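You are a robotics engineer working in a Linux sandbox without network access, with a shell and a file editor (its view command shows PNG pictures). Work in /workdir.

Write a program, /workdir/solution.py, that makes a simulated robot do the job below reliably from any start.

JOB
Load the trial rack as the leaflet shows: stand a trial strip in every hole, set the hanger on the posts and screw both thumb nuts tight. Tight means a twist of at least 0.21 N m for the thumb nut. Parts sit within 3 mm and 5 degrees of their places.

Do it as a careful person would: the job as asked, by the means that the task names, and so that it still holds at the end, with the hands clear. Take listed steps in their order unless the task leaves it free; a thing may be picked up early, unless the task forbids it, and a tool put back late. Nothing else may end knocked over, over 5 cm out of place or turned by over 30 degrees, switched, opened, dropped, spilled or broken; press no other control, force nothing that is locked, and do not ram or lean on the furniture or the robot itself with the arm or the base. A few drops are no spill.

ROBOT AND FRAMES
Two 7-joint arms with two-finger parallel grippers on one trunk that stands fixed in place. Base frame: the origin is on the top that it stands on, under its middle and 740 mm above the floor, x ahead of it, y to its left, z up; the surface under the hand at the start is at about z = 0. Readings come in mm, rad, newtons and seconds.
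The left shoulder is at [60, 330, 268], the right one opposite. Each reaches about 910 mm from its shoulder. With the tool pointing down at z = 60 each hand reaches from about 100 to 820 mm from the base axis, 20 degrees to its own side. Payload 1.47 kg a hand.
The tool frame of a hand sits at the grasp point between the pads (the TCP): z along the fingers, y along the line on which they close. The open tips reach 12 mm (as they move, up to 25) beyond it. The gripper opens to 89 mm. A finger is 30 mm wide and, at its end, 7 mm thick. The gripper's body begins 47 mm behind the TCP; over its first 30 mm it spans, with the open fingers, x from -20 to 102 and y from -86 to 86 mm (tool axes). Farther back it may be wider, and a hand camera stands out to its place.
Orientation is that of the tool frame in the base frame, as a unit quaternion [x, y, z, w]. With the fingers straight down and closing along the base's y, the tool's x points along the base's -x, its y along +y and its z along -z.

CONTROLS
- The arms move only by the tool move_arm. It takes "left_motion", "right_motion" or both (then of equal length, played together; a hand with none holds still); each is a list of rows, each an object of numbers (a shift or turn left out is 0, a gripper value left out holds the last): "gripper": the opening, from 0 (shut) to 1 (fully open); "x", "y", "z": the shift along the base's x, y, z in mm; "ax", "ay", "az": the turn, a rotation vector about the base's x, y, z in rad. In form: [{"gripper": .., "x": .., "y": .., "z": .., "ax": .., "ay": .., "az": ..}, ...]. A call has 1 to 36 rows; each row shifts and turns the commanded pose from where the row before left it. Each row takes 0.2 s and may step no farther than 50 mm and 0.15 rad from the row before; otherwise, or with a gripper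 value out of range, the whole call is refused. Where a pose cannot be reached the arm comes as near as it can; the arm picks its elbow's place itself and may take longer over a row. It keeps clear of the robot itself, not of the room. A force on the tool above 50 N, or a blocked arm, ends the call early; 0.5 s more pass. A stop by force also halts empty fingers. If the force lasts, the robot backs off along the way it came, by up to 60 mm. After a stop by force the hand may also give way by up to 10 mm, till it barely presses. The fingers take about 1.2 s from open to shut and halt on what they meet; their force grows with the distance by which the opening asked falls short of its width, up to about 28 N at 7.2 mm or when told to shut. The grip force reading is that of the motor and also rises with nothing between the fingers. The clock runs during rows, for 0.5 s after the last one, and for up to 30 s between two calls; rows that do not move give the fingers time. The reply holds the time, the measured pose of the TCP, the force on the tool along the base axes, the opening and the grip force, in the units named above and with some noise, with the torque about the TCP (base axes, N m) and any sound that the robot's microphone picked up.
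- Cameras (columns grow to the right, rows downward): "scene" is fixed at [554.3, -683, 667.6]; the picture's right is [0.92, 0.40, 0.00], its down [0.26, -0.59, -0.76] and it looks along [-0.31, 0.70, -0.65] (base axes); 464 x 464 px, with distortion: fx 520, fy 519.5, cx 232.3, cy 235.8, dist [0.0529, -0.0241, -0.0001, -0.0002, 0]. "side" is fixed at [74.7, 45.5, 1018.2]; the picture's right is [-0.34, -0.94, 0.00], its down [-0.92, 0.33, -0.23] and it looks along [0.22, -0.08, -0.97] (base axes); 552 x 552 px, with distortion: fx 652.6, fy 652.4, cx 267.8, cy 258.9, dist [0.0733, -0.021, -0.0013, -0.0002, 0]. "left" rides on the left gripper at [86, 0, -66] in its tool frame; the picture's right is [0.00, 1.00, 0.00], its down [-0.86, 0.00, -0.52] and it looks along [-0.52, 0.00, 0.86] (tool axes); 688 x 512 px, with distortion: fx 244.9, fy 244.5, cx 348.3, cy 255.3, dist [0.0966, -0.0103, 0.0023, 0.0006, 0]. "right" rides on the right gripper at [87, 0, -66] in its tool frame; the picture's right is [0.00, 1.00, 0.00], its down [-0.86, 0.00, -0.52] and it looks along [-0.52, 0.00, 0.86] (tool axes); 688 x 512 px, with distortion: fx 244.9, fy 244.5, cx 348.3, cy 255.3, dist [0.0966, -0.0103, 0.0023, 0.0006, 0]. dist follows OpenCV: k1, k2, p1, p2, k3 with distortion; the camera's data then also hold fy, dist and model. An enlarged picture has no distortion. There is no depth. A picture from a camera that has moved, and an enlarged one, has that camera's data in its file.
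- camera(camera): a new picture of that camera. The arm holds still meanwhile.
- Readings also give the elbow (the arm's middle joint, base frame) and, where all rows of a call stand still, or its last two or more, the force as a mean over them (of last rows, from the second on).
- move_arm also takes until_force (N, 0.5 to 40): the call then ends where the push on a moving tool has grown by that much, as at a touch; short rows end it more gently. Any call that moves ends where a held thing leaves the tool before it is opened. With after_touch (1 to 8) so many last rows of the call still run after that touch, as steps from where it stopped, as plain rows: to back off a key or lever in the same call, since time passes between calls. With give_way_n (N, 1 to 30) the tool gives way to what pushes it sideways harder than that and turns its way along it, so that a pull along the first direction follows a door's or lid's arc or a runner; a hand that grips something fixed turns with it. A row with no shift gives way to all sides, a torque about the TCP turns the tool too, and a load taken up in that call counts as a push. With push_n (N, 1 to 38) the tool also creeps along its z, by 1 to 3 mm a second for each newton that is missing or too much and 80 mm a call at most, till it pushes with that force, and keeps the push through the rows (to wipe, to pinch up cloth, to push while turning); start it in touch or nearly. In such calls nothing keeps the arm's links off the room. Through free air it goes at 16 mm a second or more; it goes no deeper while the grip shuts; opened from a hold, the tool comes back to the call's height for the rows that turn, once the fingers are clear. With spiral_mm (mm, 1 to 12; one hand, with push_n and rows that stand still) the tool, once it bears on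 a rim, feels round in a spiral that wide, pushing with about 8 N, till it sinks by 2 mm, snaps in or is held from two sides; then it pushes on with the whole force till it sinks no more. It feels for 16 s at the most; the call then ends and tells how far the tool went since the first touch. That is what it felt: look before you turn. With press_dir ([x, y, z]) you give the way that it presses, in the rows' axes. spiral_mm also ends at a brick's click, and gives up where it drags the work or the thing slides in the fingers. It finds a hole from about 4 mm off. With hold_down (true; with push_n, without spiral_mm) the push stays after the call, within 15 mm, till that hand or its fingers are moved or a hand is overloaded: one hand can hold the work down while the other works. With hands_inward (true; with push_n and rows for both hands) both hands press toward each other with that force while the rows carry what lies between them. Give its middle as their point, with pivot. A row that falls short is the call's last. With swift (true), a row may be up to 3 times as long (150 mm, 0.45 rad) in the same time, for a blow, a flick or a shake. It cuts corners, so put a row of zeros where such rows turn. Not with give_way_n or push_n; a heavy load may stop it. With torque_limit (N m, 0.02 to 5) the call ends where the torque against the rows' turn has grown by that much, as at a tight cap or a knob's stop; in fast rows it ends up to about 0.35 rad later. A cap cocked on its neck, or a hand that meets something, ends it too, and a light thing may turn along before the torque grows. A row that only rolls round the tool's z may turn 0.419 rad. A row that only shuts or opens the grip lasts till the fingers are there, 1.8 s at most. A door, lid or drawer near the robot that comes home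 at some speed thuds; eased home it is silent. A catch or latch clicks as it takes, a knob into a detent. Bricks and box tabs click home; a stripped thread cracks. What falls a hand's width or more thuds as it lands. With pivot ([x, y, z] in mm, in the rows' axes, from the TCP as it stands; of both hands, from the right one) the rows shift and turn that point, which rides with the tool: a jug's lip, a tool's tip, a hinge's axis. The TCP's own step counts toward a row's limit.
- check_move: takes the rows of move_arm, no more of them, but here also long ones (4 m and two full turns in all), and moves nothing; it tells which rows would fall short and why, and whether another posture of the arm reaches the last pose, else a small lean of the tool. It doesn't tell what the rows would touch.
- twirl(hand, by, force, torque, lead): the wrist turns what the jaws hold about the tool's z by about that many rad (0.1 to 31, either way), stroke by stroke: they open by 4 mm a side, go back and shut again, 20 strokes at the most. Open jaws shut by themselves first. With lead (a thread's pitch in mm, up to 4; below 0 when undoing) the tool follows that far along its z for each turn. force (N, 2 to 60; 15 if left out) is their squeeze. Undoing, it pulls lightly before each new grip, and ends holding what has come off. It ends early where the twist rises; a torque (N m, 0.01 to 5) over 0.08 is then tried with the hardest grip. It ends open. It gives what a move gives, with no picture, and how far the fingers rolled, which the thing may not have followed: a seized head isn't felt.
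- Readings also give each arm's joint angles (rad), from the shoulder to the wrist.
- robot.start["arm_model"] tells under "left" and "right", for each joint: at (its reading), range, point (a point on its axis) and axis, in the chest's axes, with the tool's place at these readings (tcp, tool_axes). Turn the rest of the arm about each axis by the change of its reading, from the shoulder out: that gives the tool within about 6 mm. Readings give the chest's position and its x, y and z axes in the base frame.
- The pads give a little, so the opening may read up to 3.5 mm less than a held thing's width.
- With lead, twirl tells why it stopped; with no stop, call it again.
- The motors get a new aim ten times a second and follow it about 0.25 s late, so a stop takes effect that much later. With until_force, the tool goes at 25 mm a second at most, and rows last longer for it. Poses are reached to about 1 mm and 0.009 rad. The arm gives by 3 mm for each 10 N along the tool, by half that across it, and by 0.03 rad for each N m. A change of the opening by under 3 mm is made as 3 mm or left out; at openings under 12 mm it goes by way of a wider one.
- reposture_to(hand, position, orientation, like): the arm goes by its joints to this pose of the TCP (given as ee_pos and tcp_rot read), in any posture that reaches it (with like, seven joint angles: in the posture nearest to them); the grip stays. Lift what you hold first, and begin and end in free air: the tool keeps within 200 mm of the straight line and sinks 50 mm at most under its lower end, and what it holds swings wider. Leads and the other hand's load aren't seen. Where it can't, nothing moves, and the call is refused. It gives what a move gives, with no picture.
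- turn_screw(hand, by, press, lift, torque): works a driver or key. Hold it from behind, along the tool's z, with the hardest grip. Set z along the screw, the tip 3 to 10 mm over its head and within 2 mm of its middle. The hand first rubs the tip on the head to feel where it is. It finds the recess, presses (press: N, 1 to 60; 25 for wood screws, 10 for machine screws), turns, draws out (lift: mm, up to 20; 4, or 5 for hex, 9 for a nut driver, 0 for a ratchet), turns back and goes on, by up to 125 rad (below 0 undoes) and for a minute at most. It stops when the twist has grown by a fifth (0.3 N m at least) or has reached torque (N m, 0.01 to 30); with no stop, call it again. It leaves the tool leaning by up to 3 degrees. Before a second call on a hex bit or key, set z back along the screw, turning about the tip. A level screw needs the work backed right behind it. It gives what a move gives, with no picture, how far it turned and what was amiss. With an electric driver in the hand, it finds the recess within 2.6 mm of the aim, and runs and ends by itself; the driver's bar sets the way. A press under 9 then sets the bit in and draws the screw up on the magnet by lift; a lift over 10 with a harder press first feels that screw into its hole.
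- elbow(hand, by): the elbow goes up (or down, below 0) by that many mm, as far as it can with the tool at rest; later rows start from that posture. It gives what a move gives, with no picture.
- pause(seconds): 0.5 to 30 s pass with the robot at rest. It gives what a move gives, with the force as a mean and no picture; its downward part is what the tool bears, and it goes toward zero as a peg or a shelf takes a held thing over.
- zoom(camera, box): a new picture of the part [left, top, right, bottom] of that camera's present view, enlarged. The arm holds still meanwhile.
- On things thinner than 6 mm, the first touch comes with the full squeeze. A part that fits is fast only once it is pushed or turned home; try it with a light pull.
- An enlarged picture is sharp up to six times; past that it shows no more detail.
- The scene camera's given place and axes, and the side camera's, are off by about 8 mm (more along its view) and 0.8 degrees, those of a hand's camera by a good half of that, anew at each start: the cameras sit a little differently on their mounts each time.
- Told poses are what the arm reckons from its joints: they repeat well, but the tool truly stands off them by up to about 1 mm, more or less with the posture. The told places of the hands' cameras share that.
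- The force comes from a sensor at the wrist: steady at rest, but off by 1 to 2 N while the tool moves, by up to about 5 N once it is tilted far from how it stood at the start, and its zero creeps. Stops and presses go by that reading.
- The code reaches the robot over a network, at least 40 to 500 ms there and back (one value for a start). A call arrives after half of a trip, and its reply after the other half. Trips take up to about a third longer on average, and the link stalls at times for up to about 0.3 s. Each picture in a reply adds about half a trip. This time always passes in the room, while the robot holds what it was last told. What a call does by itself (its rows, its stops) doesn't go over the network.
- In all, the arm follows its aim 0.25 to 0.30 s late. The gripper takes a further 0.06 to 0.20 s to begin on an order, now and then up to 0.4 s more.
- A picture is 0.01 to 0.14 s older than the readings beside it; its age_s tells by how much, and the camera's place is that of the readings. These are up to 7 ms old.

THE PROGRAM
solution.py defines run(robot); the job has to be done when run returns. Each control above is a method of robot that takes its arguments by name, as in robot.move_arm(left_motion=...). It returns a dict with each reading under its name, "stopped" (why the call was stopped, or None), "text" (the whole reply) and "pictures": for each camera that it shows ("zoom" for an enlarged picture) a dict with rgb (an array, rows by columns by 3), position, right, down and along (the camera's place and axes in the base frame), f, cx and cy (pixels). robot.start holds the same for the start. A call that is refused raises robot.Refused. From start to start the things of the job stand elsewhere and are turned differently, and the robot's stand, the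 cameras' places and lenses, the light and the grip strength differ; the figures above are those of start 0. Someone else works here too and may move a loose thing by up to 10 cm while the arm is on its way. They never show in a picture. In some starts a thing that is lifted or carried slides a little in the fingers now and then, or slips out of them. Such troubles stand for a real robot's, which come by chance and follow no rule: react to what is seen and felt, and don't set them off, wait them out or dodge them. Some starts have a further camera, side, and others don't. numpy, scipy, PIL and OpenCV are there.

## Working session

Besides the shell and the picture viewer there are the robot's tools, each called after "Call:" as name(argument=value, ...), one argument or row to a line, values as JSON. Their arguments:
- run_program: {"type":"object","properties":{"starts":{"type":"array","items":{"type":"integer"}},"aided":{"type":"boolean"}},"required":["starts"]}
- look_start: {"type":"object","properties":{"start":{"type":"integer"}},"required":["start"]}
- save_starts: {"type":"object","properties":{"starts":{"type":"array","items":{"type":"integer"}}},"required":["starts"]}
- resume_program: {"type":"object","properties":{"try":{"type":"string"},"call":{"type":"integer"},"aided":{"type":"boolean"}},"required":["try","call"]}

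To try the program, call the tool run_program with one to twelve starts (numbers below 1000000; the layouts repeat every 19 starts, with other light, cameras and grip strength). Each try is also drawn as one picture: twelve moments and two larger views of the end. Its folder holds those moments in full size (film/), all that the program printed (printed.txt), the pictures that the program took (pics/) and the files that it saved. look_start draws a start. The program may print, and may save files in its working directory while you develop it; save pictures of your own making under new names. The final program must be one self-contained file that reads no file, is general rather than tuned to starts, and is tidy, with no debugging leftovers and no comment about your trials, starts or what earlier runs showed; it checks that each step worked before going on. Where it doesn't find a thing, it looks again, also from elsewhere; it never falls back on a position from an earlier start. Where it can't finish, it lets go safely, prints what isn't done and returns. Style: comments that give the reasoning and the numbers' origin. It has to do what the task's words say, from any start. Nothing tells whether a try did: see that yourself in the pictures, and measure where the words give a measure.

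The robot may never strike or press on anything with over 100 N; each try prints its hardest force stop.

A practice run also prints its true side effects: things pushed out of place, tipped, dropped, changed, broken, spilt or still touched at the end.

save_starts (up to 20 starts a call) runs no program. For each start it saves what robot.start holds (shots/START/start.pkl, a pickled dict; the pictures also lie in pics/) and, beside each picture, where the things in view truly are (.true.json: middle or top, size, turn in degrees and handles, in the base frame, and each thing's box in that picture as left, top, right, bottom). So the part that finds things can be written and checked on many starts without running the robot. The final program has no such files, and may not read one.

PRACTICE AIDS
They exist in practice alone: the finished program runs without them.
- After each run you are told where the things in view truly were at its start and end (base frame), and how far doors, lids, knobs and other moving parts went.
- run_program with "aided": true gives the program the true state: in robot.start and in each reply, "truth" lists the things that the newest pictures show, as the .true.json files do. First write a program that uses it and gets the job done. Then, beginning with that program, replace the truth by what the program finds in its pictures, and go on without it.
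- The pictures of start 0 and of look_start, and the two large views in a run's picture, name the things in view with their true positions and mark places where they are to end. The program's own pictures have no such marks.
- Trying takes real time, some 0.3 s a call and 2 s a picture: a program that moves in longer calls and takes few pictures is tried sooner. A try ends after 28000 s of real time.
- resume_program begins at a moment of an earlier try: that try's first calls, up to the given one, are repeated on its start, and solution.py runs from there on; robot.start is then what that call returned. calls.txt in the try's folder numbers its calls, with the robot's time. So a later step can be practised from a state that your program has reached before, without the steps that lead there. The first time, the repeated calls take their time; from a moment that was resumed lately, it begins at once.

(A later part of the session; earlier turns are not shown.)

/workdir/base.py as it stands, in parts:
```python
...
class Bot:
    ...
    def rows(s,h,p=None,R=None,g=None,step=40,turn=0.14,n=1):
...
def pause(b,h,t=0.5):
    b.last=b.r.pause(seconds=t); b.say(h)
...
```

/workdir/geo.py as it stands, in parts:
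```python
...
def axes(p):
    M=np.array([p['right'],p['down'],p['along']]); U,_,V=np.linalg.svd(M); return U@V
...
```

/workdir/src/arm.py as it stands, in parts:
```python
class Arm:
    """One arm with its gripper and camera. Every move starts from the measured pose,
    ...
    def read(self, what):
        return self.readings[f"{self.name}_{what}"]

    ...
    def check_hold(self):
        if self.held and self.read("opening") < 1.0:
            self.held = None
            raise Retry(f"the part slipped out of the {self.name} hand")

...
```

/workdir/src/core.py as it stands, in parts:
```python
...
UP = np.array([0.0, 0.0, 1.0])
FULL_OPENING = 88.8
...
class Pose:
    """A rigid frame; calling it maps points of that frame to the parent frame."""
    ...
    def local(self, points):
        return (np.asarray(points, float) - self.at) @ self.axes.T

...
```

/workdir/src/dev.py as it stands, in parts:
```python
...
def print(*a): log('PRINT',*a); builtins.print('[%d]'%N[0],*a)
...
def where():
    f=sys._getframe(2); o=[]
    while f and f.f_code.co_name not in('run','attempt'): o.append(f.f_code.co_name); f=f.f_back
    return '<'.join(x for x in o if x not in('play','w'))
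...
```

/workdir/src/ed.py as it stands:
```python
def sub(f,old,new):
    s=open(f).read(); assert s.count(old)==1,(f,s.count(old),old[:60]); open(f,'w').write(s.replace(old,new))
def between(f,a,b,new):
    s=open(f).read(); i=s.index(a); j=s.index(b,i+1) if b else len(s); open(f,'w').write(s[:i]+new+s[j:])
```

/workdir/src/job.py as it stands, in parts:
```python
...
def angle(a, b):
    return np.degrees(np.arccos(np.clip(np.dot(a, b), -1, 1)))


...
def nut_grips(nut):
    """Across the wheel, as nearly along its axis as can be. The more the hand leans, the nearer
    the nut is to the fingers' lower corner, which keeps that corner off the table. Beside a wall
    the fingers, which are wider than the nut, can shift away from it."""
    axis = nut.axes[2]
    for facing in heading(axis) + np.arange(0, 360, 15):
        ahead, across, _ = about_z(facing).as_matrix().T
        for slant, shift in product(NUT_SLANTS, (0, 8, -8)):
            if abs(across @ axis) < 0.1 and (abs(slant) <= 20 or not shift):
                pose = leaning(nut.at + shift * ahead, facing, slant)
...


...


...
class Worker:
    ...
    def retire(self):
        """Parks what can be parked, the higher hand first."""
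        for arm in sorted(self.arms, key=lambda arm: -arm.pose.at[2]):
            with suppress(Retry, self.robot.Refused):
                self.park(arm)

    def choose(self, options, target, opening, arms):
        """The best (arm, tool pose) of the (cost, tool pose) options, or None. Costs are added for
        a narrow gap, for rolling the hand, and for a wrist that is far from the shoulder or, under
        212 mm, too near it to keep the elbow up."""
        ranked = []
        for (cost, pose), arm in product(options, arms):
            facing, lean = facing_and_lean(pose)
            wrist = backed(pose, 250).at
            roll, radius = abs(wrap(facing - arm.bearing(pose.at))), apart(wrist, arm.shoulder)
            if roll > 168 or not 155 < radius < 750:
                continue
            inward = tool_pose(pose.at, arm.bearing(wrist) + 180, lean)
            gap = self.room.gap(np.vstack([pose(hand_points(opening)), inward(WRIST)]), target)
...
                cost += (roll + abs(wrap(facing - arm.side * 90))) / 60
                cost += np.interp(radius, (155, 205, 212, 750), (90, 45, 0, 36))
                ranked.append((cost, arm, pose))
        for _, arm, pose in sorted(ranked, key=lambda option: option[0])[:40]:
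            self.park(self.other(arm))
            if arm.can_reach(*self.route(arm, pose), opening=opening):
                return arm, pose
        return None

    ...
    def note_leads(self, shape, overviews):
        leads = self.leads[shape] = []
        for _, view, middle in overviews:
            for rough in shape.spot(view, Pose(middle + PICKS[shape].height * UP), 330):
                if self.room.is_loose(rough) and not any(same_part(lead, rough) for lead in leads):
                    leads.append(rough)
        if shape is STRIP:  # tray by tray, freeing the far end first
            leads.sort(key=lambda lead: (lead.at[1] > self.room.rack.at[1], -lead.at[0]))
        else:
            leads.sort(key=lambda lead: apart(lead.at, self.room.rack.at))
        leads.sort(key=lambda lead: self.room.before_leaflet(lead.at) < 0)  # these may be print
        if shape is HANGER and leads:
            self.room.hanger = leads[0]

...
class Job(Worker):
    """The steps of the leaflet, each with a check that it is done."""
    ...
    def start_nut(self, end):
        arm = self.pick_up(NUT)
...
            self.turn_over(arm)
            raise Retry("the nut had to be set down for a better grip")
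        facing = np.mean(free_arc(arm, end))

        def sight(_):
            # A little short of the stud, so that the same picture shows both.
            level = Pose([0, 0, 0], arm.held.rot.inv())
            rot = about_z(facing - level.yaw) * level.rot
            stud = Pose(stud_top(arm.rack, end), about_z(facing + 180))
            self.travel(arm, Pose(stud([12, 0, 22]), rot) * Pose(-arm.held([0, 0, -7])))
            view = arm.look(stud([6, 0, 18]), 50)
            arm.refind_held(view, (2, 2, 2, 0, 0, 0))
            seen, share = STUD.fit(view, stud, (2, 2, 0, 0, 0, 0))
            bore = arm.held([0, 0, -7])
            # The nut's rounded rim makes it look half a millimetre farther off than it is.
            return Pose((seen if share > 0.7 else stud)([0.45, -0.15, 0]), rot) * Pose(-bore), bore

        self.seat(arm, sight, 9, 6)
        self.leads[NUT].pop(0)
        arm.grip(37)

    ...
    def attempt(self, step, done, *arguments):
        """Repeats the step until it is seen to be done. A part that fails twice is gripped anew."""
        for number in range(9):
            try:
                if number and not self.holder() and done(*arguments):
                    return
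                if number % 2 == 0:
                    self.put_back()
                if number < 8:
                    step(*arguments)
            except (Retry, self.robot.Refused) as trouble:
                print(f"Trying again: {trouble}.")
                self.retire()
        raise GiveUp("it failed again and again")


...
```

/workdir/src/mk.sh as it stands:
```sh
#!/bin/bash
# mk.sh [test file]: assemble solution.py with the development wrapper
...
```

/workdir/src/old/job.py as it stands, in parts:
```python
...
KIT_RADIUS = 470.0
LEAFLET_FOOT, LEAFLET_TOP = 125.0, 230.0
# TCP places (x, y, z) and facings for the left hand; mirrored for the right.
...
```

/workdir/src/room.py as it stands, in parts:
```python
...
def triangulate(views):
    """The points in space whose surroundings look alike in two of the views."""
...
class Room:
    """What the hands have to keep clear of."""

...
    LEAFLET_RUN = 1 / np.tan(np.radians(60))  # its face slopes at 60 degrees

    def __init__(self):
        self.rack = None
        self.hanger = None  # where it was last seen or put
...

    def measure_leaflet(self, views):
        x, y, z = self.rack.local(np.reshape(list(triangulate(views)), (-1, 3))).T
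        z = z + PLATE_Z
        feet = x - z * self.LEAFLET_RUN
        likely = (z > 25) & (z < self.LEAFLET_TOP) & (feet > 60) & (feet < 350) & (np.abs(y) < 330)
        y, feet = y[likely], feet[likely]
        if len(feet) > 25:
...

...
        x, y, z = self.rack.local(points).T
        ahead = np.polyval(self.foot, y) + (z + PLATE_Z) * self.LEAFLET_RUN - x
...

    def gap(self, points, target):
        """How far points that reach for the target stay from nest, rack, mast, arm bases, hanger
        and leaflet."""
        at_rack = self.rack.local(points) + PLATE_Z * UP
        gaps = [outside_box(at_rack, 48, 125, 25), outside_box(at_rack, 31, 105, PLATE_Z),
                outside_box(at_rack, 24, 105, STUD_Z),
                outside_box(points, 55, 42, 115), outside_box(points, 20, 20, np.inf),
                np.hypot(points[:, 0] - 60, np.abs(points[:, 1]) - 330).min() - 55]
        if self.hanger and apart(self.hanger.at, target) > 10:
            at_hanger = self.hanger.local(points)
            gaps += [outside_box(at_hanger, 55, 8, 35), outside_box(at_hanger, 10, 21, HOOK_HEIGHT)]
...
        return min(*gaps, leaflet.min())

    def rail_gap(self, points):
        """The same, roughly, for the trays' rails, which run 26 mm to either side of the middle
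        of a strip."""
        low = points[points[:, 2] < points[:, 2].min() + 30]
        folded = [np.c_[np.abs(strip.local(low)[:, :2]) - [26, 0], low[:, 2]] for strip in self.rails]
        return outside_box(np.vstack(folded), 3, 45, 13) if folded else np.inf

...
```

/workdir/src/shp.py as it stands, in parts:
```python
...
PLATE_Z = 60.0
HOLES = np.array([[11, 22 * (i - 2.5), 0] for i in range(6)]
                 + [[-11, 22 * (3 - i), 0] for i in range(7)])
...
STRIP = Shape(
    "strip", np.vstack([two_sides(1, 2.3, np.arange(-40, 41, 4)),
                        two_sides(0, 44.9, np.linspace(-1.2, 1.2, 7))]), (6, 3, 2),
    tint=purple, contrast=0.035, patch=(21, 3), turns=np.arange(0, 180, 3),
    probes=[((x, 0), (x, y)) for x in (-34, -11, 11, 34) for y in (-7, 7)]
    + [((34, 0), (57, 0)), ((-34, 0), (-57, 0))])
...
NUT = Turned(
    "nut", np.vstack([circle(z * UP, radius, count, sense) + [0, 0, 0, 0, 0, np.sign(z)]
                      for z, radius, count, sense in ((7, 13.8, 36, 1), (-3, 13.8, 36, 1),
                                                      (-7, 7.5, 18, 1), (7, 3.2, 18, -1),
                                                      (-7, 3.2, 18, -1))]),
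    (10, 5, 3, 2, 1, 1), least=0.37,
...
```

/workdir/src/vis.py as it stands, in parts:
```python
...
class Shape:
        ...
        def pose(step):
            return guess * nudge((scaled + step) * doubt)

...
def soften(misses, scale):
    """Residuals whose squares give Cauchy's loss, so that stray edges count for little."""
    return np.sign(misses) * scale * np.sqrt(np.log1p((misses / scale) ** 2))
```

```bash
cd /workdir/src; cat > e.py <<'EOF'
from ed import *
f='room.py'
between(f,"    LEAFLET_TOP = ","    def gap(",'''    LEAFLET_TOP, LEAFLET_WIDTH = 285.0, 440.0
    LEAFLET_RUN = 1 / np.tan(np.radians(60))  # its face slopes at 60 degrees

    def __init__(self):
        self.rack = None
        self.hanger = None  # where it was last seen or put
        self.rails = []     # the poses in which strips lay on their trays
        # The leaflet's foot as a line x(y) in the rack's frame, and the widest that it can reach.
        # Until its print has been found, it is taken to stand right behind the trays.
        self.foot, self.span = [0.0, 125.0], [-np.inf, np.inf]

    def measure_leaflet(self, views):
        x, y, z = self.rack.local(np.reshape(list(triangulate(views)), (-1, 3))).T
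        z = z + PLATE_Z
        feet = x - z * self.LEAFLET_RUN
        likely = (z > 25) & (z < self.LEAFLET_TOP) & (feet > 60) & (feet < 350) & (np.abs(y) < 330)
        y, feet = y[likely], feet[likely]
        if len(feet) > 25:
            line = least_squares(lambda line: soften(np.polyval(line, y) - feet, 3), [0, np.median(feet)])
            printed = np.sort(y[np.abs(line.fun) < 3])
            if len(printed) > 20:
                self.foot = line.x
                self.span = [printed[-2] - self.LEAFLET_WIDTH, printed[1] + self.LEAFLET_WIDTH]

    def before_leaflet(self, points):
        """How far they are in front of the plane of its face."""
        x, y, z = self.rack.local(points).T
        ahead = np.polyval(self.foot, y) + (z + PLATE_Z) * self.LEAFLET_RUN - x
        return ahead / np.hypot(1, self.LEAFLET_RUN)

''')
between(f,"        leaflet = self.leaflet_gaps(points)","    def rail_gap",'''        (right, left), (_, y, z), aside = self.span, at_rack.T, self.rack.local(target)[1]
        if self.before_leaflet(target) < 0:  # so it lies beside the leaflet, perhaps only 45 mm off
            right, left = (right, min(left, aside - 45)) if aside > 0 else (max(right, aside + 45), left)
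        leaflet = np.max([self.before_leaflet(points), z - self.LEAFLET_TOP, right - y, y - left], axis=0)
        return min(*gaps, leaflet.min())

''')
f='job.py'
sub(f,"self.room.leaflet_gaps(lead.at)","self.room.before_leaflet(lead.at)")
sub(f,'''            if gap > 0:
                cost += np.interp(gap, (0, 8, 25), (30, 10, 0))''','''            if gap > -5:  # the boxes are generous, and the hand goes down by feel
                cost += np.interp(gap, (-5, 0, 10, 25), (150, 60, 12, 0))''')
sub(f,"(90, 45, 0, 27)","(90, 45, 0, 36)")
sub(f,'''                yield (angle(axis, -pose.axes[2]) + 0.2 * abs(slant) + abs(shift),
                       pose * Pose([-slant / 5, 0, -20 - abs(slant) / 20]))
''','''                cost = angle(axis, -pose.axes[2]) + abs(shift) + 20 * (not fits_post(pose.axes @ axis))
                yield cost, pose * Pose([-slant / 5, 0, -20 - abs(slant) / 20])


def fits_post(axis):
    """Whether a nut with that axis in the tool frame can go straight onto a post. There the hand
    can lean 25 degrees toward its camera, but only 10 the other way, toward the hook."""
    return axis[2] < 0 and -0.45 < axis[0] < 0.2
''')
sub(f,"if angle(arm.held.axes[2], -UP) > 27:","if not fits_post(arm.held.axes[2]):")
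EOF
python3 e.py; ./mk.sh; python3 g1.py | sed 's/|\[[^]]*\]//'
cat > inj.py <<'EOF'
DROPS={}; RNG=[None]
_play=Arm.play
def play(s,rows,**k):
    w=where()
    if s.held and DROPS.get(s.shape,0)>0 and len(rows)>8 and not k and ('sight' in w or 'hand_over' in w):
        DROPS[s.shape]-=1; n=int(RNG[0].integers(1,len(rows)-2))
        rows[n]['gripper']=(s.read('opening')+14)/FULL_OPENING; held,s.held=s.held,None
        _play(s,rows[:n+2]); _play(s,[{'gripper':0}]); r=s.robot.pause(seconds=3); s.held=held
        print('DROP',s.shape.name,n,'of',len(rows),s.pose.at.round()); s.check_hold()
    return _play(s,rows,**k)
Arm.play=play
def begin(robot):
    RNG[0]=np.random.default_rng(int(robot.start['pictures']['left']['rgb'].sum()))
    job = Job(robot); job.attempt(job.survey, lambda: True); return job
EOF
cat > t9.py <<'EOF'
def test(robot):
    job=begin(robot)
    job.room.rails=list(job.leads[STRIP])
    try:
        job.attempt(job.stand_strip, job.strip_stands, HOLES[0])
        job.attempt(job.set_hanger, job.hanger_sits)
        for end in (1,-1):
            DROPS[NUT]=1
            job.attempt(job.start_nut, job.find_nut, end)
    except GiveUp as e: print('GIVEUP',e)
    job.retire()
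EOF
./mk.sh "inj.py t9.py"; sed -i 's/for number in range(9):/for number in range(13):/; s/if number < 8:/if number < 12:/' job.py; ./mk.sh "inj.py t9.py"
```

```text
0|150 3.6|1s|h(124,-46) r f-13 l0 g39|n(217,-35) r f45 l0 g28|n(572,-225) r f-90 l20 g23
1|119 -0.3|1s|s(385,-253) r f-89 l0 g18|h(169,-38) r f2 l0 g30|n(148,144) l f-45 l0 g39|n(109,-233) r f45 l25 g28
2|134 0.7|1s|s(402,220) l f95 l0 g19|h(204,-51) r f-4 l0 g30|n(234,103) l f180 l10 g14|n(112,-82) r f0 l0 g19
3|155 2.3|1s|h(188,-34) r f-50 l0 g63|n(474,5) r f15 l10 g8|n(194,128) l f89 l0 g42
4|179 -3.4|1s|h(201,-9) r f33 l0 g32|n(442,142) l f0 l0 g14|n(90,-157) r f-59 l10 g39
5|136 4.0|1s|s(385,-253) r f-89 l0 g19|h(199,-34) r f4 l0 g30|n(107,-183) r f45 l15 g45|n(96,95) l f-90 l0 g15
6|161 -1.8|2s|h(230,-100) r f0 l0 g30|n(259,41) l f180 l0 g16|n(159,-91) r f0 l0 g48
7|174 0.8|2s|h(251,37) l f0 l0 g30|n(196,195) l f75 l10 g44|n(489,-77) r f-165 l0 g15
8|140 5.6|1s|s(435,-203) r f-89 l0 g17|h(235,29) l f2 l0 g30|n(209,193) l f59 l10 g42|n(437,85) l f15 l0 g6
9|141 0.8|1s|h(113,-135) r f-72 l5 g49|n(599,234) l f89 l20 g23|n(460,-119) l f-149 l0 g9
10|175 -2.3|1s|h(205,54) l f-26 l0 g30|n(377,428) l f29 l0 g96|n(462,87) l f59 l10 g14
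11|154 -2.4|2s|h(158,11) l f-2 l0 g30|n(129,209) r f-30 l0 g29|n(40,-147) r f150 l10 g27
12|154 -3.5|2s|h(134,-104) r f-73 l0 g50|n(221,145) l f29 l0 g38|n(411,-284) r f0 l0 g86
13|133 1.2|1s|h(131,-179) l f-5 l0 g42|n(169,10) l f-45 l0 g27|n(392,-218) r f-45 l0 g6
14|143 1.7|1s|h(249,63) l f-2 l0 g30|n(183,269) l f15 l20 g46|n(140,49) l f0 l0 g29
15|166 -3.9|1s|h(171,-41) r f7 l0 g30|n(363,303) l f0 l0 g33|n(69,-163) r f75 l10 g26
16|166 -2.7|1s|s(170,-359) r f-92 l25 g28|s(199,-358) r f-92 l20 g50|h(140,-55) r f0 l0 g30|n(69,-217) r f59 l25 g29|n(377,-177) r f45 l0 g12
17|159 -4.8|1s|h(176,-61) r f-1 l0 g30|n(407,34) l f-45 l0 g11|n(68,-180) r f59 l15 g45
18|184 -0.7|1s|h(183,-39) r f-22 l0 g30|n(428,-4) l f45 l0 g22|n(94,112) l f-90 l0 g24
```

```bash
cd /workdir/src && wc -l *.py && cat mk.sh && cat core.py vis.py shp.py
```

```text
   169 arm.py
     6 b1.py
    41 b2.py
    11 b3.py
    36 b4.py
    13 b5.py
    15 b6.py
    12 c1.py
     8 c10.py
    14 c11.py
    20 c12.py
    33 c13.py
    21 c14.py
     8 c2.py
     8 c3.py
    12 c4.py
     8 c5.py
    30 c6.py
    16 c7.py
    28 c8.py
    24 c9.py
   112 core.py
    62 dev.py
    30 ds.py
    58 e.py
     4 ed.py
    30 g1.py
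    14 inj.py
   635 job.py
   572 job_v2.py
   115 room.py
    13 seats.py
    27 seats2.py
    64 shp.py
    13 slides.py
    41 t1.py
    12 t2.py
    17 t3.py
    19 t4.py
    17 t5.py
     9 t6.py
    16 t7.py
     9 t8.py
    11 t9.py
   185 vis.py
  2618 total
#!/bin/bash
# mk.sh [test file]: assemble solution.py with the development wrapper
cd /workdir/src; cat core.py vis.py shp.py arm.py room.py job.py dev.py $1 > ../solution.py; python3 -m pyflakes ../solution.py 2>/dev/null | grep -i undefined; python3 -c "exec(open('../solution.py').read())"
from collections import namedtuple
from contextlib import suppress
from dataclasses import dataclass
from functools import cache
from itertools import combinations, product

import cv2
import numpy as np
from scipy.optimize import least_squares
from scipy.spatial.transform import Rotation as Rot

UP = np.array([0.0, 0.0, 1.0])
FULL_OPENING = 88.8
TIP = 25.0            # nearly shut fingertips reach this far beyond the TCP
UPRIGHT = (0.0, 0.0)  # no lean


class Retry(Exception):
    """A step went wrong in a way that a fresh attempt may mend."""


class GiveUp(Exception):
    """The job cannot be finished."""


def wrap(degrees):
    return (degrees + 180.0) % 360.0 - 180.0


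def heading(vector):
    return float(np.degrees(np.arctan2(vector[1], vector[0])))


def about_z(degrees):
    return Rot.from_euler("z", degrees, degrees=True)


def apart(a, b):
    """Distance seen from above."""
    return float(np.hypot(a[0] - b[0], a[1] - b[1]))


class Pose:
    """A rigid frame; calling it maps points of that frame to the parent frame."""

    def __init__(self, at, rot=Rot.identity()):
        self.at = np.array(at, float)
        self.rot = rot
        self.axes = rot.as_matrix().T

    def __call__(self, points):
        return np.asarray(points, float) @ self.axes + self.at

    def __mul__(self, other):
        return Pose(self(other.at), self.rot * other.rot)

    def local(self, points):
        return (np.asarray(points, float) - self.at) @ self.axes.T

    def inverse(self):
        return Pose(self.local([0, 0, 0]), self.rot.inv())

    def moved(self, shift):
        return Pose(self.at + shift, self.rot)

    def at_height(self, z):
        return Pose([self.at[0], self.at[1], z], self.rot)

    @property
    def yaw(self):
        return heading(self.axes[0])


FINGERS_DOWN = Rot.from_quat([1, 0, 0, 0])  # camera side toward +x


def tool_pose(at, facing, lean=UPRIGHT):
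    """Fingers down, camera side toward the heading `facing`, then leaned by a level
    rotation vector (degrees)."""
    return Pose(at, Rot.from_rotvec([*lean, 0], degrees=True) * about_z(facing) * FINGERS_DOWN)


def facing_and_lean(pose):
    """The inverse of tool_pose."""
    axis = np.cross(-UP, pose.axes[2])
    sine = np.linalg.norm(axis)
    lean = axis * np.arctan2(sine, -pose.axes[2, 2]) / max(sine, 1e-9)
    return heading(Rot.from_rotvec(-lean).apply(pose.axes[0])), np.degrees(lean[:2])


class View:
    """An enlarged (so undistorted) picture with its camera's corrected pose."""

    def __init__(self, picture, mount):
        self.rgb = cv2.GaussianBlur(picture["rgb"].astype(np.float32), (0, 0), 0.7)
        self.lens = np.array([[picture["f"], 0, picture["cx"]],
                              [0, picture["f"], picture["cy"]], [0, 0, 1]])
        self.told = camera_pose(picture)
        self.pose = self.told * mount
        self.image = cache(lambda tint: tint(self.rgb))

    def sample(self, tint, points):
        """The tint at a 2-D array of points in space; NaN outside the picture."""
        rays = self.pose.local(points) @ self.lens.T
        pixels = rays[..., :2] / np.maximum(rays[..., 2:], 1.0)
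        return cv2.remap(self.image(tint), pixels.astype(np.float32), None, cv2.INTER_LINEAR,
                         borderValue=np.nan)


def camera_pose(picture):
    axes = np.array([picture["right"], picture["down"], picture["along"]])
    return Pose(picture["position"], Rot.from_matrix(axes.T))


# Tints are differences of log colour: a camera's gain and cast only add a constant to them,
# so a part's contrast with what lies round it is the same in any light, glare included.
def purple(rgb):
    return np.log(rgb + 8) @ np.float32([0.5, -1, 0.5])


def blue(rgb):
    """Glare can bleach the hanger's bright plate, so overexposure counts as its tint."""
    return np.log(rgb + 8) @ np.float32([0, -1, 1]) + (rgb[..., 1] - 230).clip(0) / 200


def yellow(rgb):
    return np.log(rgb + 8) @ np.float32([0.5, 0.5, -1])


def colour(rgb):
    return rgb / np.median(rgb[::4, ::4])


def dark(rgb):
    return -colour(rgb).mean(axis=2)


def ring(radius, count):
    angles = np.arange(count) * 2 * np.pi / count
    return radius * np.c_[np.cos(angles), np.sin(angles), np.zeros(count)]


def circle(centre, radius, count, sense=1):
    """Outline samples: rows of a point and the direction in which the tint falls there."""
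    return np.c_[centre + ring(radius, count), ring(sense, count)]


def two_sides(axis, half, positions, sense=1):
    """Outline samples of the two straight edges at +-half on that axis."""
    out, along = np.eye(3)[axis], np.eye(3)[1 - axis]
    return np.array([np.r_[side * half * out + position * along, side * sense * out]
                     for side in (1, -1) for position in positions])


def nudge(values):
    return Pose(values[:3], Rot.from_rotvec(values[3:], degrees=True))


@dataclass(eq=False)
class Shape:
    """A flat face of a part, in a frame at its middle with z out of the face."""

    name: str
    outline: np.ndarray
    reaches: tuple           # how far the successive rounds of a fit look for an edge
    least: float = 0.6       # the share of the outline that has to fit
    slack: tuple = (0, 0)    # how far the outline is slid about before those rounds
    thickness: float = 0.0
    tint: object = None
    probes: list = ()        # pairs of patches: the first has more of the tint than the second,
    contrast: float = 0.0    # by this much at least
    patch: tuple = (3, 3)
    turns: tuple = (0,)      # at which the probes are tried
    grain: float = 1.0       # step of that search

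    def spot(self, view, plane, radius):
        """Rough poses of the face in that plane, within `radius` of its origin; the clearest
        first."""
        image = view.image(self.tint)
        blank = float(np.median(image))
        probes = np.round(np.array(self.probes)[..., :2] / self.grain).astype(int)
        margin, half = np.abs(probes).max(), int(radius / self.grain)
        size = 2 * (half + margin) + 1
        found = []
        for turn in self.turns:
            frame = plane * Pose([0, 0, 0], about_z(turn))
            seen = view.pose.inverse() * frame
            corner = seen(np.array([1, 1, 0]) * -(half + margin) * self.grain)
            above = cv2.warpPerspective(
                image, view.lens @ np.c_[seen.axes[:2].T * self.grain, corner], (size, size),
                flags=cv2.INTER_LINEAR | cv2.WARP_INVERSE_MAP, borderValue=blank)
            above = cv2.blur(above, [int(side / self.grain) // 2 * 2 + 1 for side in self.patch])
            patches = [[above[margin + y:size - margin + y, margin + x:size - margin + x]
                        for x, y in pair] for pair in probes]
            contrasts = np.array([inside - outside for inside, outside in patches])
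            score = (contrasts.min(0) > self.contrast) / np.mean(contrasts.clip(0.01) ** -2, axis=0)
            peaks = (score > 0) & (score == cv2.dilate(score, np.ones((9, 9))))
            for row, column in np.argwhere(peaks):
                at = frame(np.array([column - half, row - half, 0]) * self.grain)
                found.append((score[row, column], Pose(at, frame.rot)))
        extent = np.abs(self.outline[:, :2]).max(0) + 3
        poses = []
        for _, pose in sorted(found, key=lambda item: -item[0]):
            if all((np.abs(other.local(pose.at)[:2]) > extent).any() for other in poses):
                poses.append(pose)
        return [pose for pose in poses if np.linalg.norm(pose.at - plane.at) <= radius]

    def contour(self, camera, coarse):
        """The outline samples as they show from that point of the part's frame."""
        points, falls = self.outline[:, :3].copy(), self.outline[:, 3:]
        if coarse:  # a side that faces the camera has the tint too
            points[np.sum(falls * (camera - points), axis=1) > 0, 2] = -self.thickness
        return points, falls

    def edges(self, view, pose, reach):
        """The outline points that have an edge within reach, each with the normal (camera
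        axes) of the plane of sight through that edge. Far from the edge, only the tint tells
        it from others; close to it, the plain step in colour is sharper."""
        outline, falls = self.contour(pose.local(view.pose.at), reach > 1)
        falls = pose.rot.apply(falls)
        points = pose(outline)
        offsets = np.arange(-10 * reach - 12, 10 * reach + 13) / 10
        profiles = view.sample(self.tint if reach > 1 else colour,
                               points[:, None] + offsets[:, None] * falls[:, None])
        windows = np.lib.stride_tricks.sliding_window_view(profiles, 25, axis=1)
        drops = np.nan_to_num(windows[..., :12].mean(-1) - windows[..., 13:].mean(-1))
        if drops.ndim == 3:
            drops = np.linalg.norm(drops, axis=2)
        best, drop = drops.argmax(1), drops.max(1)
        clear = ((drop > max(0.03, 0.25 * np.quantile(drop, 0.8)))
                 & (best > 0) & (best < drops.shape[1] - 1))
        sights = points + offsets[best + 12, None] * falls - view.pose.at
        normals = np.cross(sights, np.cross(falls, pose.axes[2])) @ view.pose.axes.T
        normals /= np.linalg.norm(normals, axis=1, keepdims=True)
        return outline[clear], normals[clear]

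    def slide(self, view, pose):
        """The pose, shifted in its plane to where the outline meets the most steps in colour."""
        grid = np.meshgrid(*(np.arange(-slack, slack + 0.1, 0.5) for slack in self.slack), 0)
        shifts = np.stack(grid, axis=-1).reshape(-1, 1, 3)
        points, falls = shifts + self.outline[:, :3], 0.7 * self.outline[:, 3:]
        steps = view.sample(colour, pose(points + falls)) - view.sample(colour, pose(points - falls))
        scores = np.nansum(np.sqrt(np.linalg.norm(steps, axis=2)), axis=1)
        return pose * Pose(shifts[scores.argmax(), 0])

    def fit(self, views, guess, doubt):
        """The pose that brings the outline onto its edges, and the share of the outline that
        then lies within 0.6 mm of one. `doubt` tells how far off the guess may be, along (mm)
        and about (degrees) its own axes."""
        def pose(step):
            return guess * nudge((scaled + step) * doubt)

        def misses(step):
            return np.concatenate([edge_misses(view.pose, pose(step), found)
                                   for view, found in zip(views, edges)])

        def residuals(step):
            return np.r_[soften(misses(step), reach / 4), 0.3 * (scaled + step)]

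        guess, scaled = self.slide(views[0], guess), np.zeros(6)
        for reach in self.reaches:
            edges = [self.edges(view, pose(0), reach) for view in views]
            scaled = scaled + least_squares(residuals, np.zeros(6)).x
        return pose(0), np.sum(np.abs(misses(0)) < 0.6) / len(self.outline) / len(views)

    def fit_lower(self, view, highest, doubt):
        """The best fit of a face that may lie up to about 12 mm below the given pose."""
        return best(self.fit([view], highest.moved(-sag * UP), doubt) for sag in (0, 3, 6, 9, 12))


class Turned(Shape):
    """A round part seen from any side. Its outline samples are circles about z, each falling
    halfway between the flat face and the round side that meet there."""

    def contour(self, camera, coarse):
        points, falls = self.outline[:, :3], self.outline[:, 3:]
        toward = falls * (camera - points)
        side, face = toward[:, :2].sum(axis=1) > 0, toward[:, 2] > 0
        bore = np.sum(falls[:, :2] * points[:, :2], axis=1) < 0
        shown = (side != face) & ~bore if coarse else face | side & ~bore
        across = np.cross(camera - points, np.cross(falls, UP))
        across *= np.sum(across * falls, axis=1, keepdims=True)
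        return points[shown], (across / np.linalg.norm(across, axis=1, keepdims=True))[shown]


def best(fits):
    return max(fits, key=lambda fit: fit[1])


def edge_misses(camera, pose, edges):
    points, normals = edges
    return np.sum(camera.local(pose(points)) * normals, axis=1)


def soften(misses, scale):
    """Residuals whose squares give Cauchy's loss, so that stray edges count for little."""
    return np.sign(misses) * scale * np.sqrt(np.log1p((misses / scale) ** 2))


# Sizes in mm, measured in pictures of the kit and by touch. The rack's frame lies in the middle
# of its top plate, with x toward the row of six holes, which the leaflet fills first.
PLATE_Z = 60.0
HOLES = np.array([[11, 22 * (i - 2.5), 0] for i in range(6)]
                 + [[-11, 22 * (3 - i), 0] for i in range(7)])
SHOULDER_Z, STUD_Z, POST_Y = 112.0, 130.0, 93.0
STRIP_DEPTH = 45.0  # a seated strip reaches this far below the top plate
HOOK_HEIGHT = 129.0  # above the hanger's plate

# The least contrasts are about a third to a half of what the parts show.
RACK = Shape(
    "rack", np.vstack([circle(hole, 3.2, 16) for hole in HOLES]), (2, 1, 1),
    tint=dark, contrast=0.12, turns=np.arange(-30, 30, 1.5),
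    probes=[(hole, hole + [0, y, 0]) for hole in HOLES for y in (-11, 11)])
STRIP = Shape(
    "strip", np.vstack([two_sides(1, 2.3, np.arange(-40, 41, 4)),
                        two_sides(0, 44.9, np.linspace(-1.2, 1.2, 7))]), (6, 3, 2),
    tint=purple, contrast=0.035, patch=(21, 3), turns=np.arange(0, 180, 3),
    probes=[((x, 0), (x, y)) for x in (-34, -11, 11, 34) for y in (-7, 7)]
    + [((34, 0), (57, 0)), ((-34, 0), (-57, 0))])
HANGER = Shape(
    "hanger", np.vstack([two_sides(1, 24, np.arange(-100, 101, 8)),
                         two_sides(0, 105, np.arange(-20, 21, 4)),
                         circle([POST_Y, 0, 0], 3.75, 16, -1),
                         circle([-POST_Y, 0, 0], 3.75, 16, -1)]), (6, 2, 1, 1),
    thickness=3, tint=blue, contrast=0.05, patch=(30, 10), turns=np.arange(0, 180, 3), grain=2,
    probes=[((x, y), outside) for x in (-87, 87) for y in (-16, 16)
            for outside in ((x, 2 * y), (1.4 * x, y))])
# A thumb nut, in a frame at its middle: a wheel 10 mm thick over a hub of 4 mm, and the bore.
NUT = Turned(
    "nut", np.vstack([circle(z * UP, radius, count, sense) + [0, 0, 0, 0, 0, np.sign(z)]
                      for z, radius, count, sense in ((7, 13.8, 36, 1), (-3, 13.8, 36, 1),
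                                                      (-7, 7.5, 18, 1), (7, 3.2, 18, -1),
                                                      (-7, 3.2, 18, -1))]),
    (10, 5, 3, 2, 1, 1), least=0.37,
    tint=yellow, contrast=0.35, patch=(13, 13), probes=[(0 * UP, far) for far in ring(26, 12)])
# A hanging strip, in a frame at the middle of the 18 mm that the pads hold.
HANGING = Shape(
    "strip", np.vstack([two_sides(1, 2.15, np.arange(60, 80, 2)),
                        [[81, y, 0, 1, 0, 0] for y in np.linspace(-1.2, 1.2, 10)]]), (1, 1),
    slack=(25, 4))
# A stud's silhouette, in a frame at its top with x away from the camera. Steel is yellower than
# the hanger behind it.
STUD = Shape(
    "stud", np.vstack([[[0, 2.9 * side, -z, 0, side, 0] for side in (1, -1) for z in range(2, 11)],
                       circle(0, 2.1, 48)[np.arange(-4, 5)]]), (4, 2, 2), tint=yellow)


def calibrate(views, racks):
    """The camera's offset on its mount, and the rack's pose, that explain all the views."""
    edges = [RACK.edges(view, rack, 1) for view, rack in zip(views, racks)]

    def unpack(x):
        return nudge(x[:6]), Pose([x[6], x[7], PLATE_Z], about_z(x[8]))

    def misses(x):
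        mount, rack = unpack(x)
        parts = [soften(edge_misses(view.told * mount, rack, found), 1.0)
                 for view, found in zip(views, edges)]
        return np.concatenate(parts + [x[:3] / 2, x[3:6] * 5])

    return unpack(least_squares(misses, np.r_[np.zeros(6), racks[0].at[:2], racks[0].yaw]).x)
```

```bash
cd /workdir/src && cat arm.py room.py
```

```text
class Arm:
    """One arm with its gripper and camera. Every move starts from the measured pose,
    which cancels the arm's slowly varying offset from its commanded pose."""

    def __init__(self, robot, name, readings):
        self.robot, self.name, self.readings = robot, name, readings
        self.side = 1 if name == "left" else -1
        model = robot.start["arm_model"][name]
        self.shoulder = np.array([*model["point"][0][:2], 0.0])
        self.roll_sense = np.sign(-np.dot(model["axis"][6], model["tool_axes"][2]))
        self.lens = robot.start["pictures"][name]
        self.camera_in_tool = self.pose.inverse() * camera_pose(self.lens)
        self.mount = Pose([0, 0, 0])  # the camera's true pose in its told frame
        self.rack = None              # the rack's pose as this arm reckons it
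        self.held = None              # the held part's pose in the tool frame
        self.shape = None             # what it is

    def read(self, what):
        return self.readings[f"{self.name}_{what}"]

    @property
    def pose(self):
        return Pose(self.read("ee_pos"), Rot.from_quat(self.read("tcp_rot")))

    @property
    def roll(self):
        """The last joint's angle: about 0 with the camera facing away from the shoulder."""
        return self.roll_sense * np.degrees(self.read("joint angles")[6])

    def bearing(self, point):
        return heading(np.asarray(point) - self.shoulder)

    def plan(self, goals, opening=None, step=40.0, turn=0.14):
        """Rows through the goal poses. The hand goes round the shoulder rather than past it,
        and rolls the way that avoids the wrist's stop, where the camera faces the shoulder."""
        def coordinates(pose, near):
            facing, lean = facing_and_lean(pose)
            return np.r_[self.bearing(pose.at), apart(pose.at, self.shoulder), pose.at[2],
                         near + wrap(facing - near), lean]

        def steps(begin, end, count):
            poses = [tool_pose(self.shoulder + about_z(c[0]).apply([c[1], 0, c[2]]), c[3], c[4:])
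                     for c in np.linspace(begin, end, count + 1)]
            return np.array([np.r_[b.at - a.at, (b.rot * a.rot.inv()).as_rotvec()]
                             for a, b in zip(poses, poses[1:])])

        rows, here = [], coordinates(self.pose, self.bearing(self.pose.at) + self.roll)
        for goal in goals:
            there = coordinates(goal, self.bearing(goal.at))
            tenths = np.linalg.norm(steps(here, there, 10).reshape(-1, 2, 3), axis=2)
            count = int(10 * np.max(tenths / [step, turn])) + 1
            rows += [dict(zip(("x", "y", "z", "ax", "ay", "az"), row.tolist()))
                     for row in steps(here, there, count)]
            here = there
        if opening:
            rows[0]["gripper"] = opening / FULL_OPENING
        return rows

    def can_reach(self, *goals, opening=None):
        rows = self.plan(goals, None if self.held else opening, 100.0, 0.5)
        return "fall short" not in self.robot.check_move(**{f"{self.name}_motion": rows})["text"]

    def play(self, rows, **options):
        """Runs rows and tells whether they were stopped."""
        for first in range(0, len(rows), 36):
            motion = {f"{self.name}_motion": rows[first:first + 36]}
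            self.readings.update(self.robot.move_arm(**motion, **options))
            stopped = self.readings["stopped"]
            if stopped and self.held:
                self.rest()
            self.check_hold()
            if stopped:
                return True
        return False

    def rest(self):
        self.readings.update(self.robot.pause(seconds=0.5))
        self.check_hold()

    def check_hold(self):
        if self.held and self.read("opening") < 1.0:
            self.held = None
            raise Retry(f"the part slipped out of the {self.name} hand")

    def move(self, *goals, opening=None):
        stopped = self.play(self.plan(goals, opening))
        miss = goals[-1].inverse() * self.pose
        if stopped or np.linalg.norm(miss.at) > 6 or miss.rot.magnitude() > 0.07:
            raise Retry(f"the {self.name} hand did not arrive")

    def raise_elbow(self):
        """Rolling the hand swings the elbow sideways, toward mast or furniture."""
        across = about_z(self.bearing(self.pose.at)).apply([0, 1, 0])
        if abs(np.dot(self.read("elbow") - self.shoulder, across)) > 100:
            self.readings.update(self.robot.elbow(hand=self.name, by=200))

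    def straighten(self):
        """Takes the posture with the elbow on top, which suits the parking place."""
        self.readings.update(self.robot.reposture_to(
            hand=self.name, position=self.read("ee_pos"), orientation=self.read("tcp_rot"),
            like=[0, -0.8, 0, 2.4, 0, 1.5, 1.4]))

    def feel(self, goal):
        """Moves along the fingers to the goal or to a touch; returns by how much it fell short."""
        self.play(self.plan([goal], step=5.0), until_force=5.0)
        return -goal.local(self.pose.at)[2]

    def sink(self, z, step):
        """Lowers the TCP gently to that height; tells whether a touch came first."""
        depth = max(1, round(self.pose.at[2] - z))
        rows = [{"z": -min(step, left)} for left in range(depth, 0, -step)]
        return self.play(rows, until_force=3.0)

    def settle(self, point, place):
        """Brings a point of the tool over the place, sinking 1 mm with each correction to keep
        the joints' slack on one side. The arm takes its aims in whole millimetres and half
        degrees, so a step or two of lean makes up what a shift cannot."""
        leans = np.radians([[0], [0.5], [-0.5], [1], [-1]])
        for _ in range(3):
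            self.rest()
            miss = (place - self.pose(point))[:2]
            if np.abs(miss).max() < 0.3:
                break
            shifts = miss - leans * point[2]
            best = np.argmin(np.abs(shifts - shifts.round()).clip(0.2) + np.abs(leans), axis=0)
            (x, y), (lean_x, lean_y) = shifts[best, [0, 1]].round(), leans[best, 0]
            self.play([{"x": x, "y": y, "z": -1.0, "ax": lean_y, "ay": -lean_x}])

    def grip(self, opening):
        """Opens to that width, or shuts for 0; returns the width that the fingers come to."""
        self.held = None
        self.play([{"gripper": opening / FULL_OPENING}])
        return self.read("opening")

    def turn(self, degrees, pace, **options):
        """Rolls the upright hand, counter-clockwise from above, by `pace` rad a row."""
        count = int(abs(np.radians(degrees)) / pace) + 1
        return self.play([{"az": float(np.radians(degrees)) / count}] * count, **options)

    def look(self, point=None, radius=None):
        """A picture enlarged to a ball of that radius round the point, or the whole view."""
        self.rest()
        size = np.array(self.lens["rgb"].shape[1::-1], float)
        middle, half = size / 2, size / 2
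        if point is not None:
            local = (self.pose * self.camera_in_tool * self.mount).local(point)
            slope = local[:2] / local[2]
            bulge = 1 + self.lens["dist"][0] * slope @ slope
            half = half * np.clip(self.lens["f"] * radius / local[2] / half[1], 1 / 6, 1)
            middle = np.array([self.lens["cx"], self.lens["cy"]]) + self.lens["f"] * bulge * slope
            middle = np.clip(middle, half, size - half)
        box = np.round(np.r_[middle - half, middle + half]).astype(int).tolist()
        return View(self.robot.zoom(camera=self.name, box=box)["pictures"]["zoom"], self.mount)

    def refind_rack(self, view):
        """The rack has some play in its nest. A few of its holes in view are enough."""
        rack, share = RACK.fit([view], self.rack, (1, 1, 0, 0, 0, 0.3))
        if share > 0.15:
            self.rack = rack

    def refind_held(self, view, doubt):
        """A part settles a little as it is gripped, and may slide while it is carried. The fingers
        hide some of it."""
        part, share = self.shape.fit_lower(view, self.pose * self.held, doubt)
        if share < 0.75 * self.shape.least:
            raise Retry(f"the {self.shape.name} did not show clearly in the hand")
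        self.held = self.pose.inverse() * part


def block(x, y, z):
    """Points through a box that is given by its ranges."""
    axes = [np.linspace(low, high, int((high - low) / 20) + 2) for low, high in (x, y, z)]
    return np.stack(np.meshgrid(*axes), axis=-1).reshape(-1, 3)


@cache
def hand_points(opening):
    """What the hand sweeps on its way in, in the tool frame: fingers, their links, body, camera,
    and the box opposite it. Measured in pictures that one hand took of the other."""
    finger = opening / 2 + 13
    return np.vstack([block((-15, 15), (-finger, finger), (-50, TIP)),
                      block((-6, 6), (-finger - 39, finger + 39), (-260, -40)),
                      block((-22, 30), (-52, 52), (-85, -50)),
                      block((-38, 38), (-52, 52), (-260, -85)),
                      block((40, 108), (-14, 14), (-260, -72)),
                      block((-56, -38), (-16, 16), (-260, -82))])


WRIST = block((40, 110), (-40, 40), (-260, -200))  # with x toward the shoulder


def outside_box(points, half_x, half_y, top):
    """The least distance of the points from a box that stands on the table."""
    x, y, z = points.T
    return np.maximum(np.maximum(np.abs(x) - half_x, np.abs(y) - half_y), z - top).min()


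def triangulate(views):
    """The points in space whose surroundings look alike in two of the views."""
    sift, matcher = cv2.SIFT_create(), cv2.BFMatcher(crossCheck=True)
    features = [sift.detectAndCompute(view.rgb.mean(axis=2).astype(np.uint8), None) for view in views]
    cameras = [view.lens @ np.c_[view.pose.axes, view.pose.local([0, 0, 0])] for view in views]
    for a, b in combinations(range(len(views)), 2):
        for match in matcher.match(features[a][1], features[b][1]):
            pixels = features[a][0][match.queryIdx].pt, features[b][0][match.trainIdx].pt
            point = cv2.triangulatePoints(cameras[a], cameras[b], *pixels)[:, 0]
            ray = cameras[a] @ point
            if apart(ray / ray[2], pixels[0]) < 2:
                yield point[:3] / point[3]


class Room:
    """What the hands have to keep clear of."""

    LEAFLET_TOP, LEAFLET_WIDTH = 285.0, 440.0
    LEAFLET_RUN = 1 / np.tan(np.radians(60))  # its face slopes at 60 degrees

    def __init__(self):
        self.rack = None
        self.hanger = None  # where it was last seen or put
        self.rails = []     # the poses in which strips lay on their trays
        # The leaflet's foot as a line x(y) in the rack's frame, and the widest that it can reach.
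        # Until its print has been found, it is taken to stand right behind the trays.
        self.foot, self.span = [0.0, 125.0], [-np.inf, np.inf]

    def measure_leaflet(self, views):
        x, y, z = self.rack.local(np.reshape(list(triangulate(views)), (-1, 3))).T
        z = z + PLATE_Z
        feet = x - z * self.LEAFLET_RUN
        likely = (z > 25) & (z < self.LEAFLET_TOP) & (feet > 60) & (feet < 350) & (np.abs(y) < 330)
        y, feet = y[likely], feet[likely]
        if len(feet) > 25:
            line = least_squares(lambda line: soften(np.polyval(line, y) - feet, 3), [0, np.median(feet)])
            printed = np.sort(y[np.abs(line.fun) < 3])
            if len(printed) > 20:
                self.foot = line.x
                self.span = [printed[-2] - self.LEAFLET_WIDTH, printed[1] + self.LEAFLET_WIDTH]

    def before_leaflet(self, points):
        """How far they are in front of the plane of its face."""
        x, y, z = self.rack.local(points).T
        ahead = np.polyval(self.foot, y) + (z + PLATE_Z) * self.LEAFLET_RUN - x
        return ahead / np.hypot(1, self.LEAFLET_RUN)

    def gap(self, points, target):
        """How far points that reach for the target stay from nest, rack, mast, arm bases, hanger
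        and leaflet."""
        at_rack = self.rack.local(points) + PLATE_Z * UP
        gaps = [outside_box(at_rack, 48, 125, 25), outside_box(at_rack, 31, 105, PLATE_Z),
                outside_box(at_rack, 24, 105, STUD_Z),
                outside_box(points, 55, 42, 115), outside_box(points, 20, 20, np.inf),
                np.hypot(points[:, 0] - 60, np.abs(points[:, 1]) - 330).min() - 55]
        if self.hanger and apart(self.hanger.at, target) > 10:
            at_hanger = self.hanger.local(points)
            gaps += [outside_box(at_hanger, 55, 8, 35), outside_box(at_hanger, 10, 21, HOOK_HEIGHT)]
        (right, left), (_, y, z), aside = self.span, at_rack.T, self.rack.local(target)[1]
        if self.before_leaflet(target) < 0:  # so it lies beside the leaflet, perhaps only 45 mm off
            right, left = (right, min(left, aside - 45)) if aside > 0 else (max(right, aside + 45), left)
        leaflet = np.max([self.before_leaflet(points), z - self.LEAFLET_TOP, right - y, y - left], axis=0)
        return min(*gaps, leaflet.min())

    def rail_gap(self, points):
        """The same, roughly, for the trays' rails, which run 26 mm to either side of the middle
        of a strip."""
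        low = points[points[:, 2] < points[:, 2].min() + 30]
        folded = [np.c_[np.abs(strip.local(low)[:, :2]) - [26, 0], low[:, 2]] for strip in self.rails]
        return outside_box(np.vstack(folded), 3, 45, 13) if folded else np.inf

    def safe_height(self, arm, goal):
        """At which the fingers, and what hangs from them, clear posts and hook; behind the rack,
        the leaflet too."""
        tops = [STUD_Z, HOOK_HEIGHT + (self.hanger.at[2] if self.hanger else 0)]
        ends = [pose([0, 0, -back]) for pose in (arm.pose, goal) for back in (0, 150)]
        if self.rack and self.rack.local(ends)[:, 0].max() > self.foot[1] - 50:
            tops.append(self.LEAFLET_TOP)
        hang = arm.held(arm.shape.outline[:, :3])[:, 2].max() if arm.held else 0
        return max(tops) + max(hang, TIP) + 25

    def is_loose(self, part):
        """Whether it lies in this workplace, and not in the rack."""
        x, y, _ = np.abs(self.rack.local(part.at))
        return np.hypot(x, y) < 520 and (x > 31 or y > 105)
```

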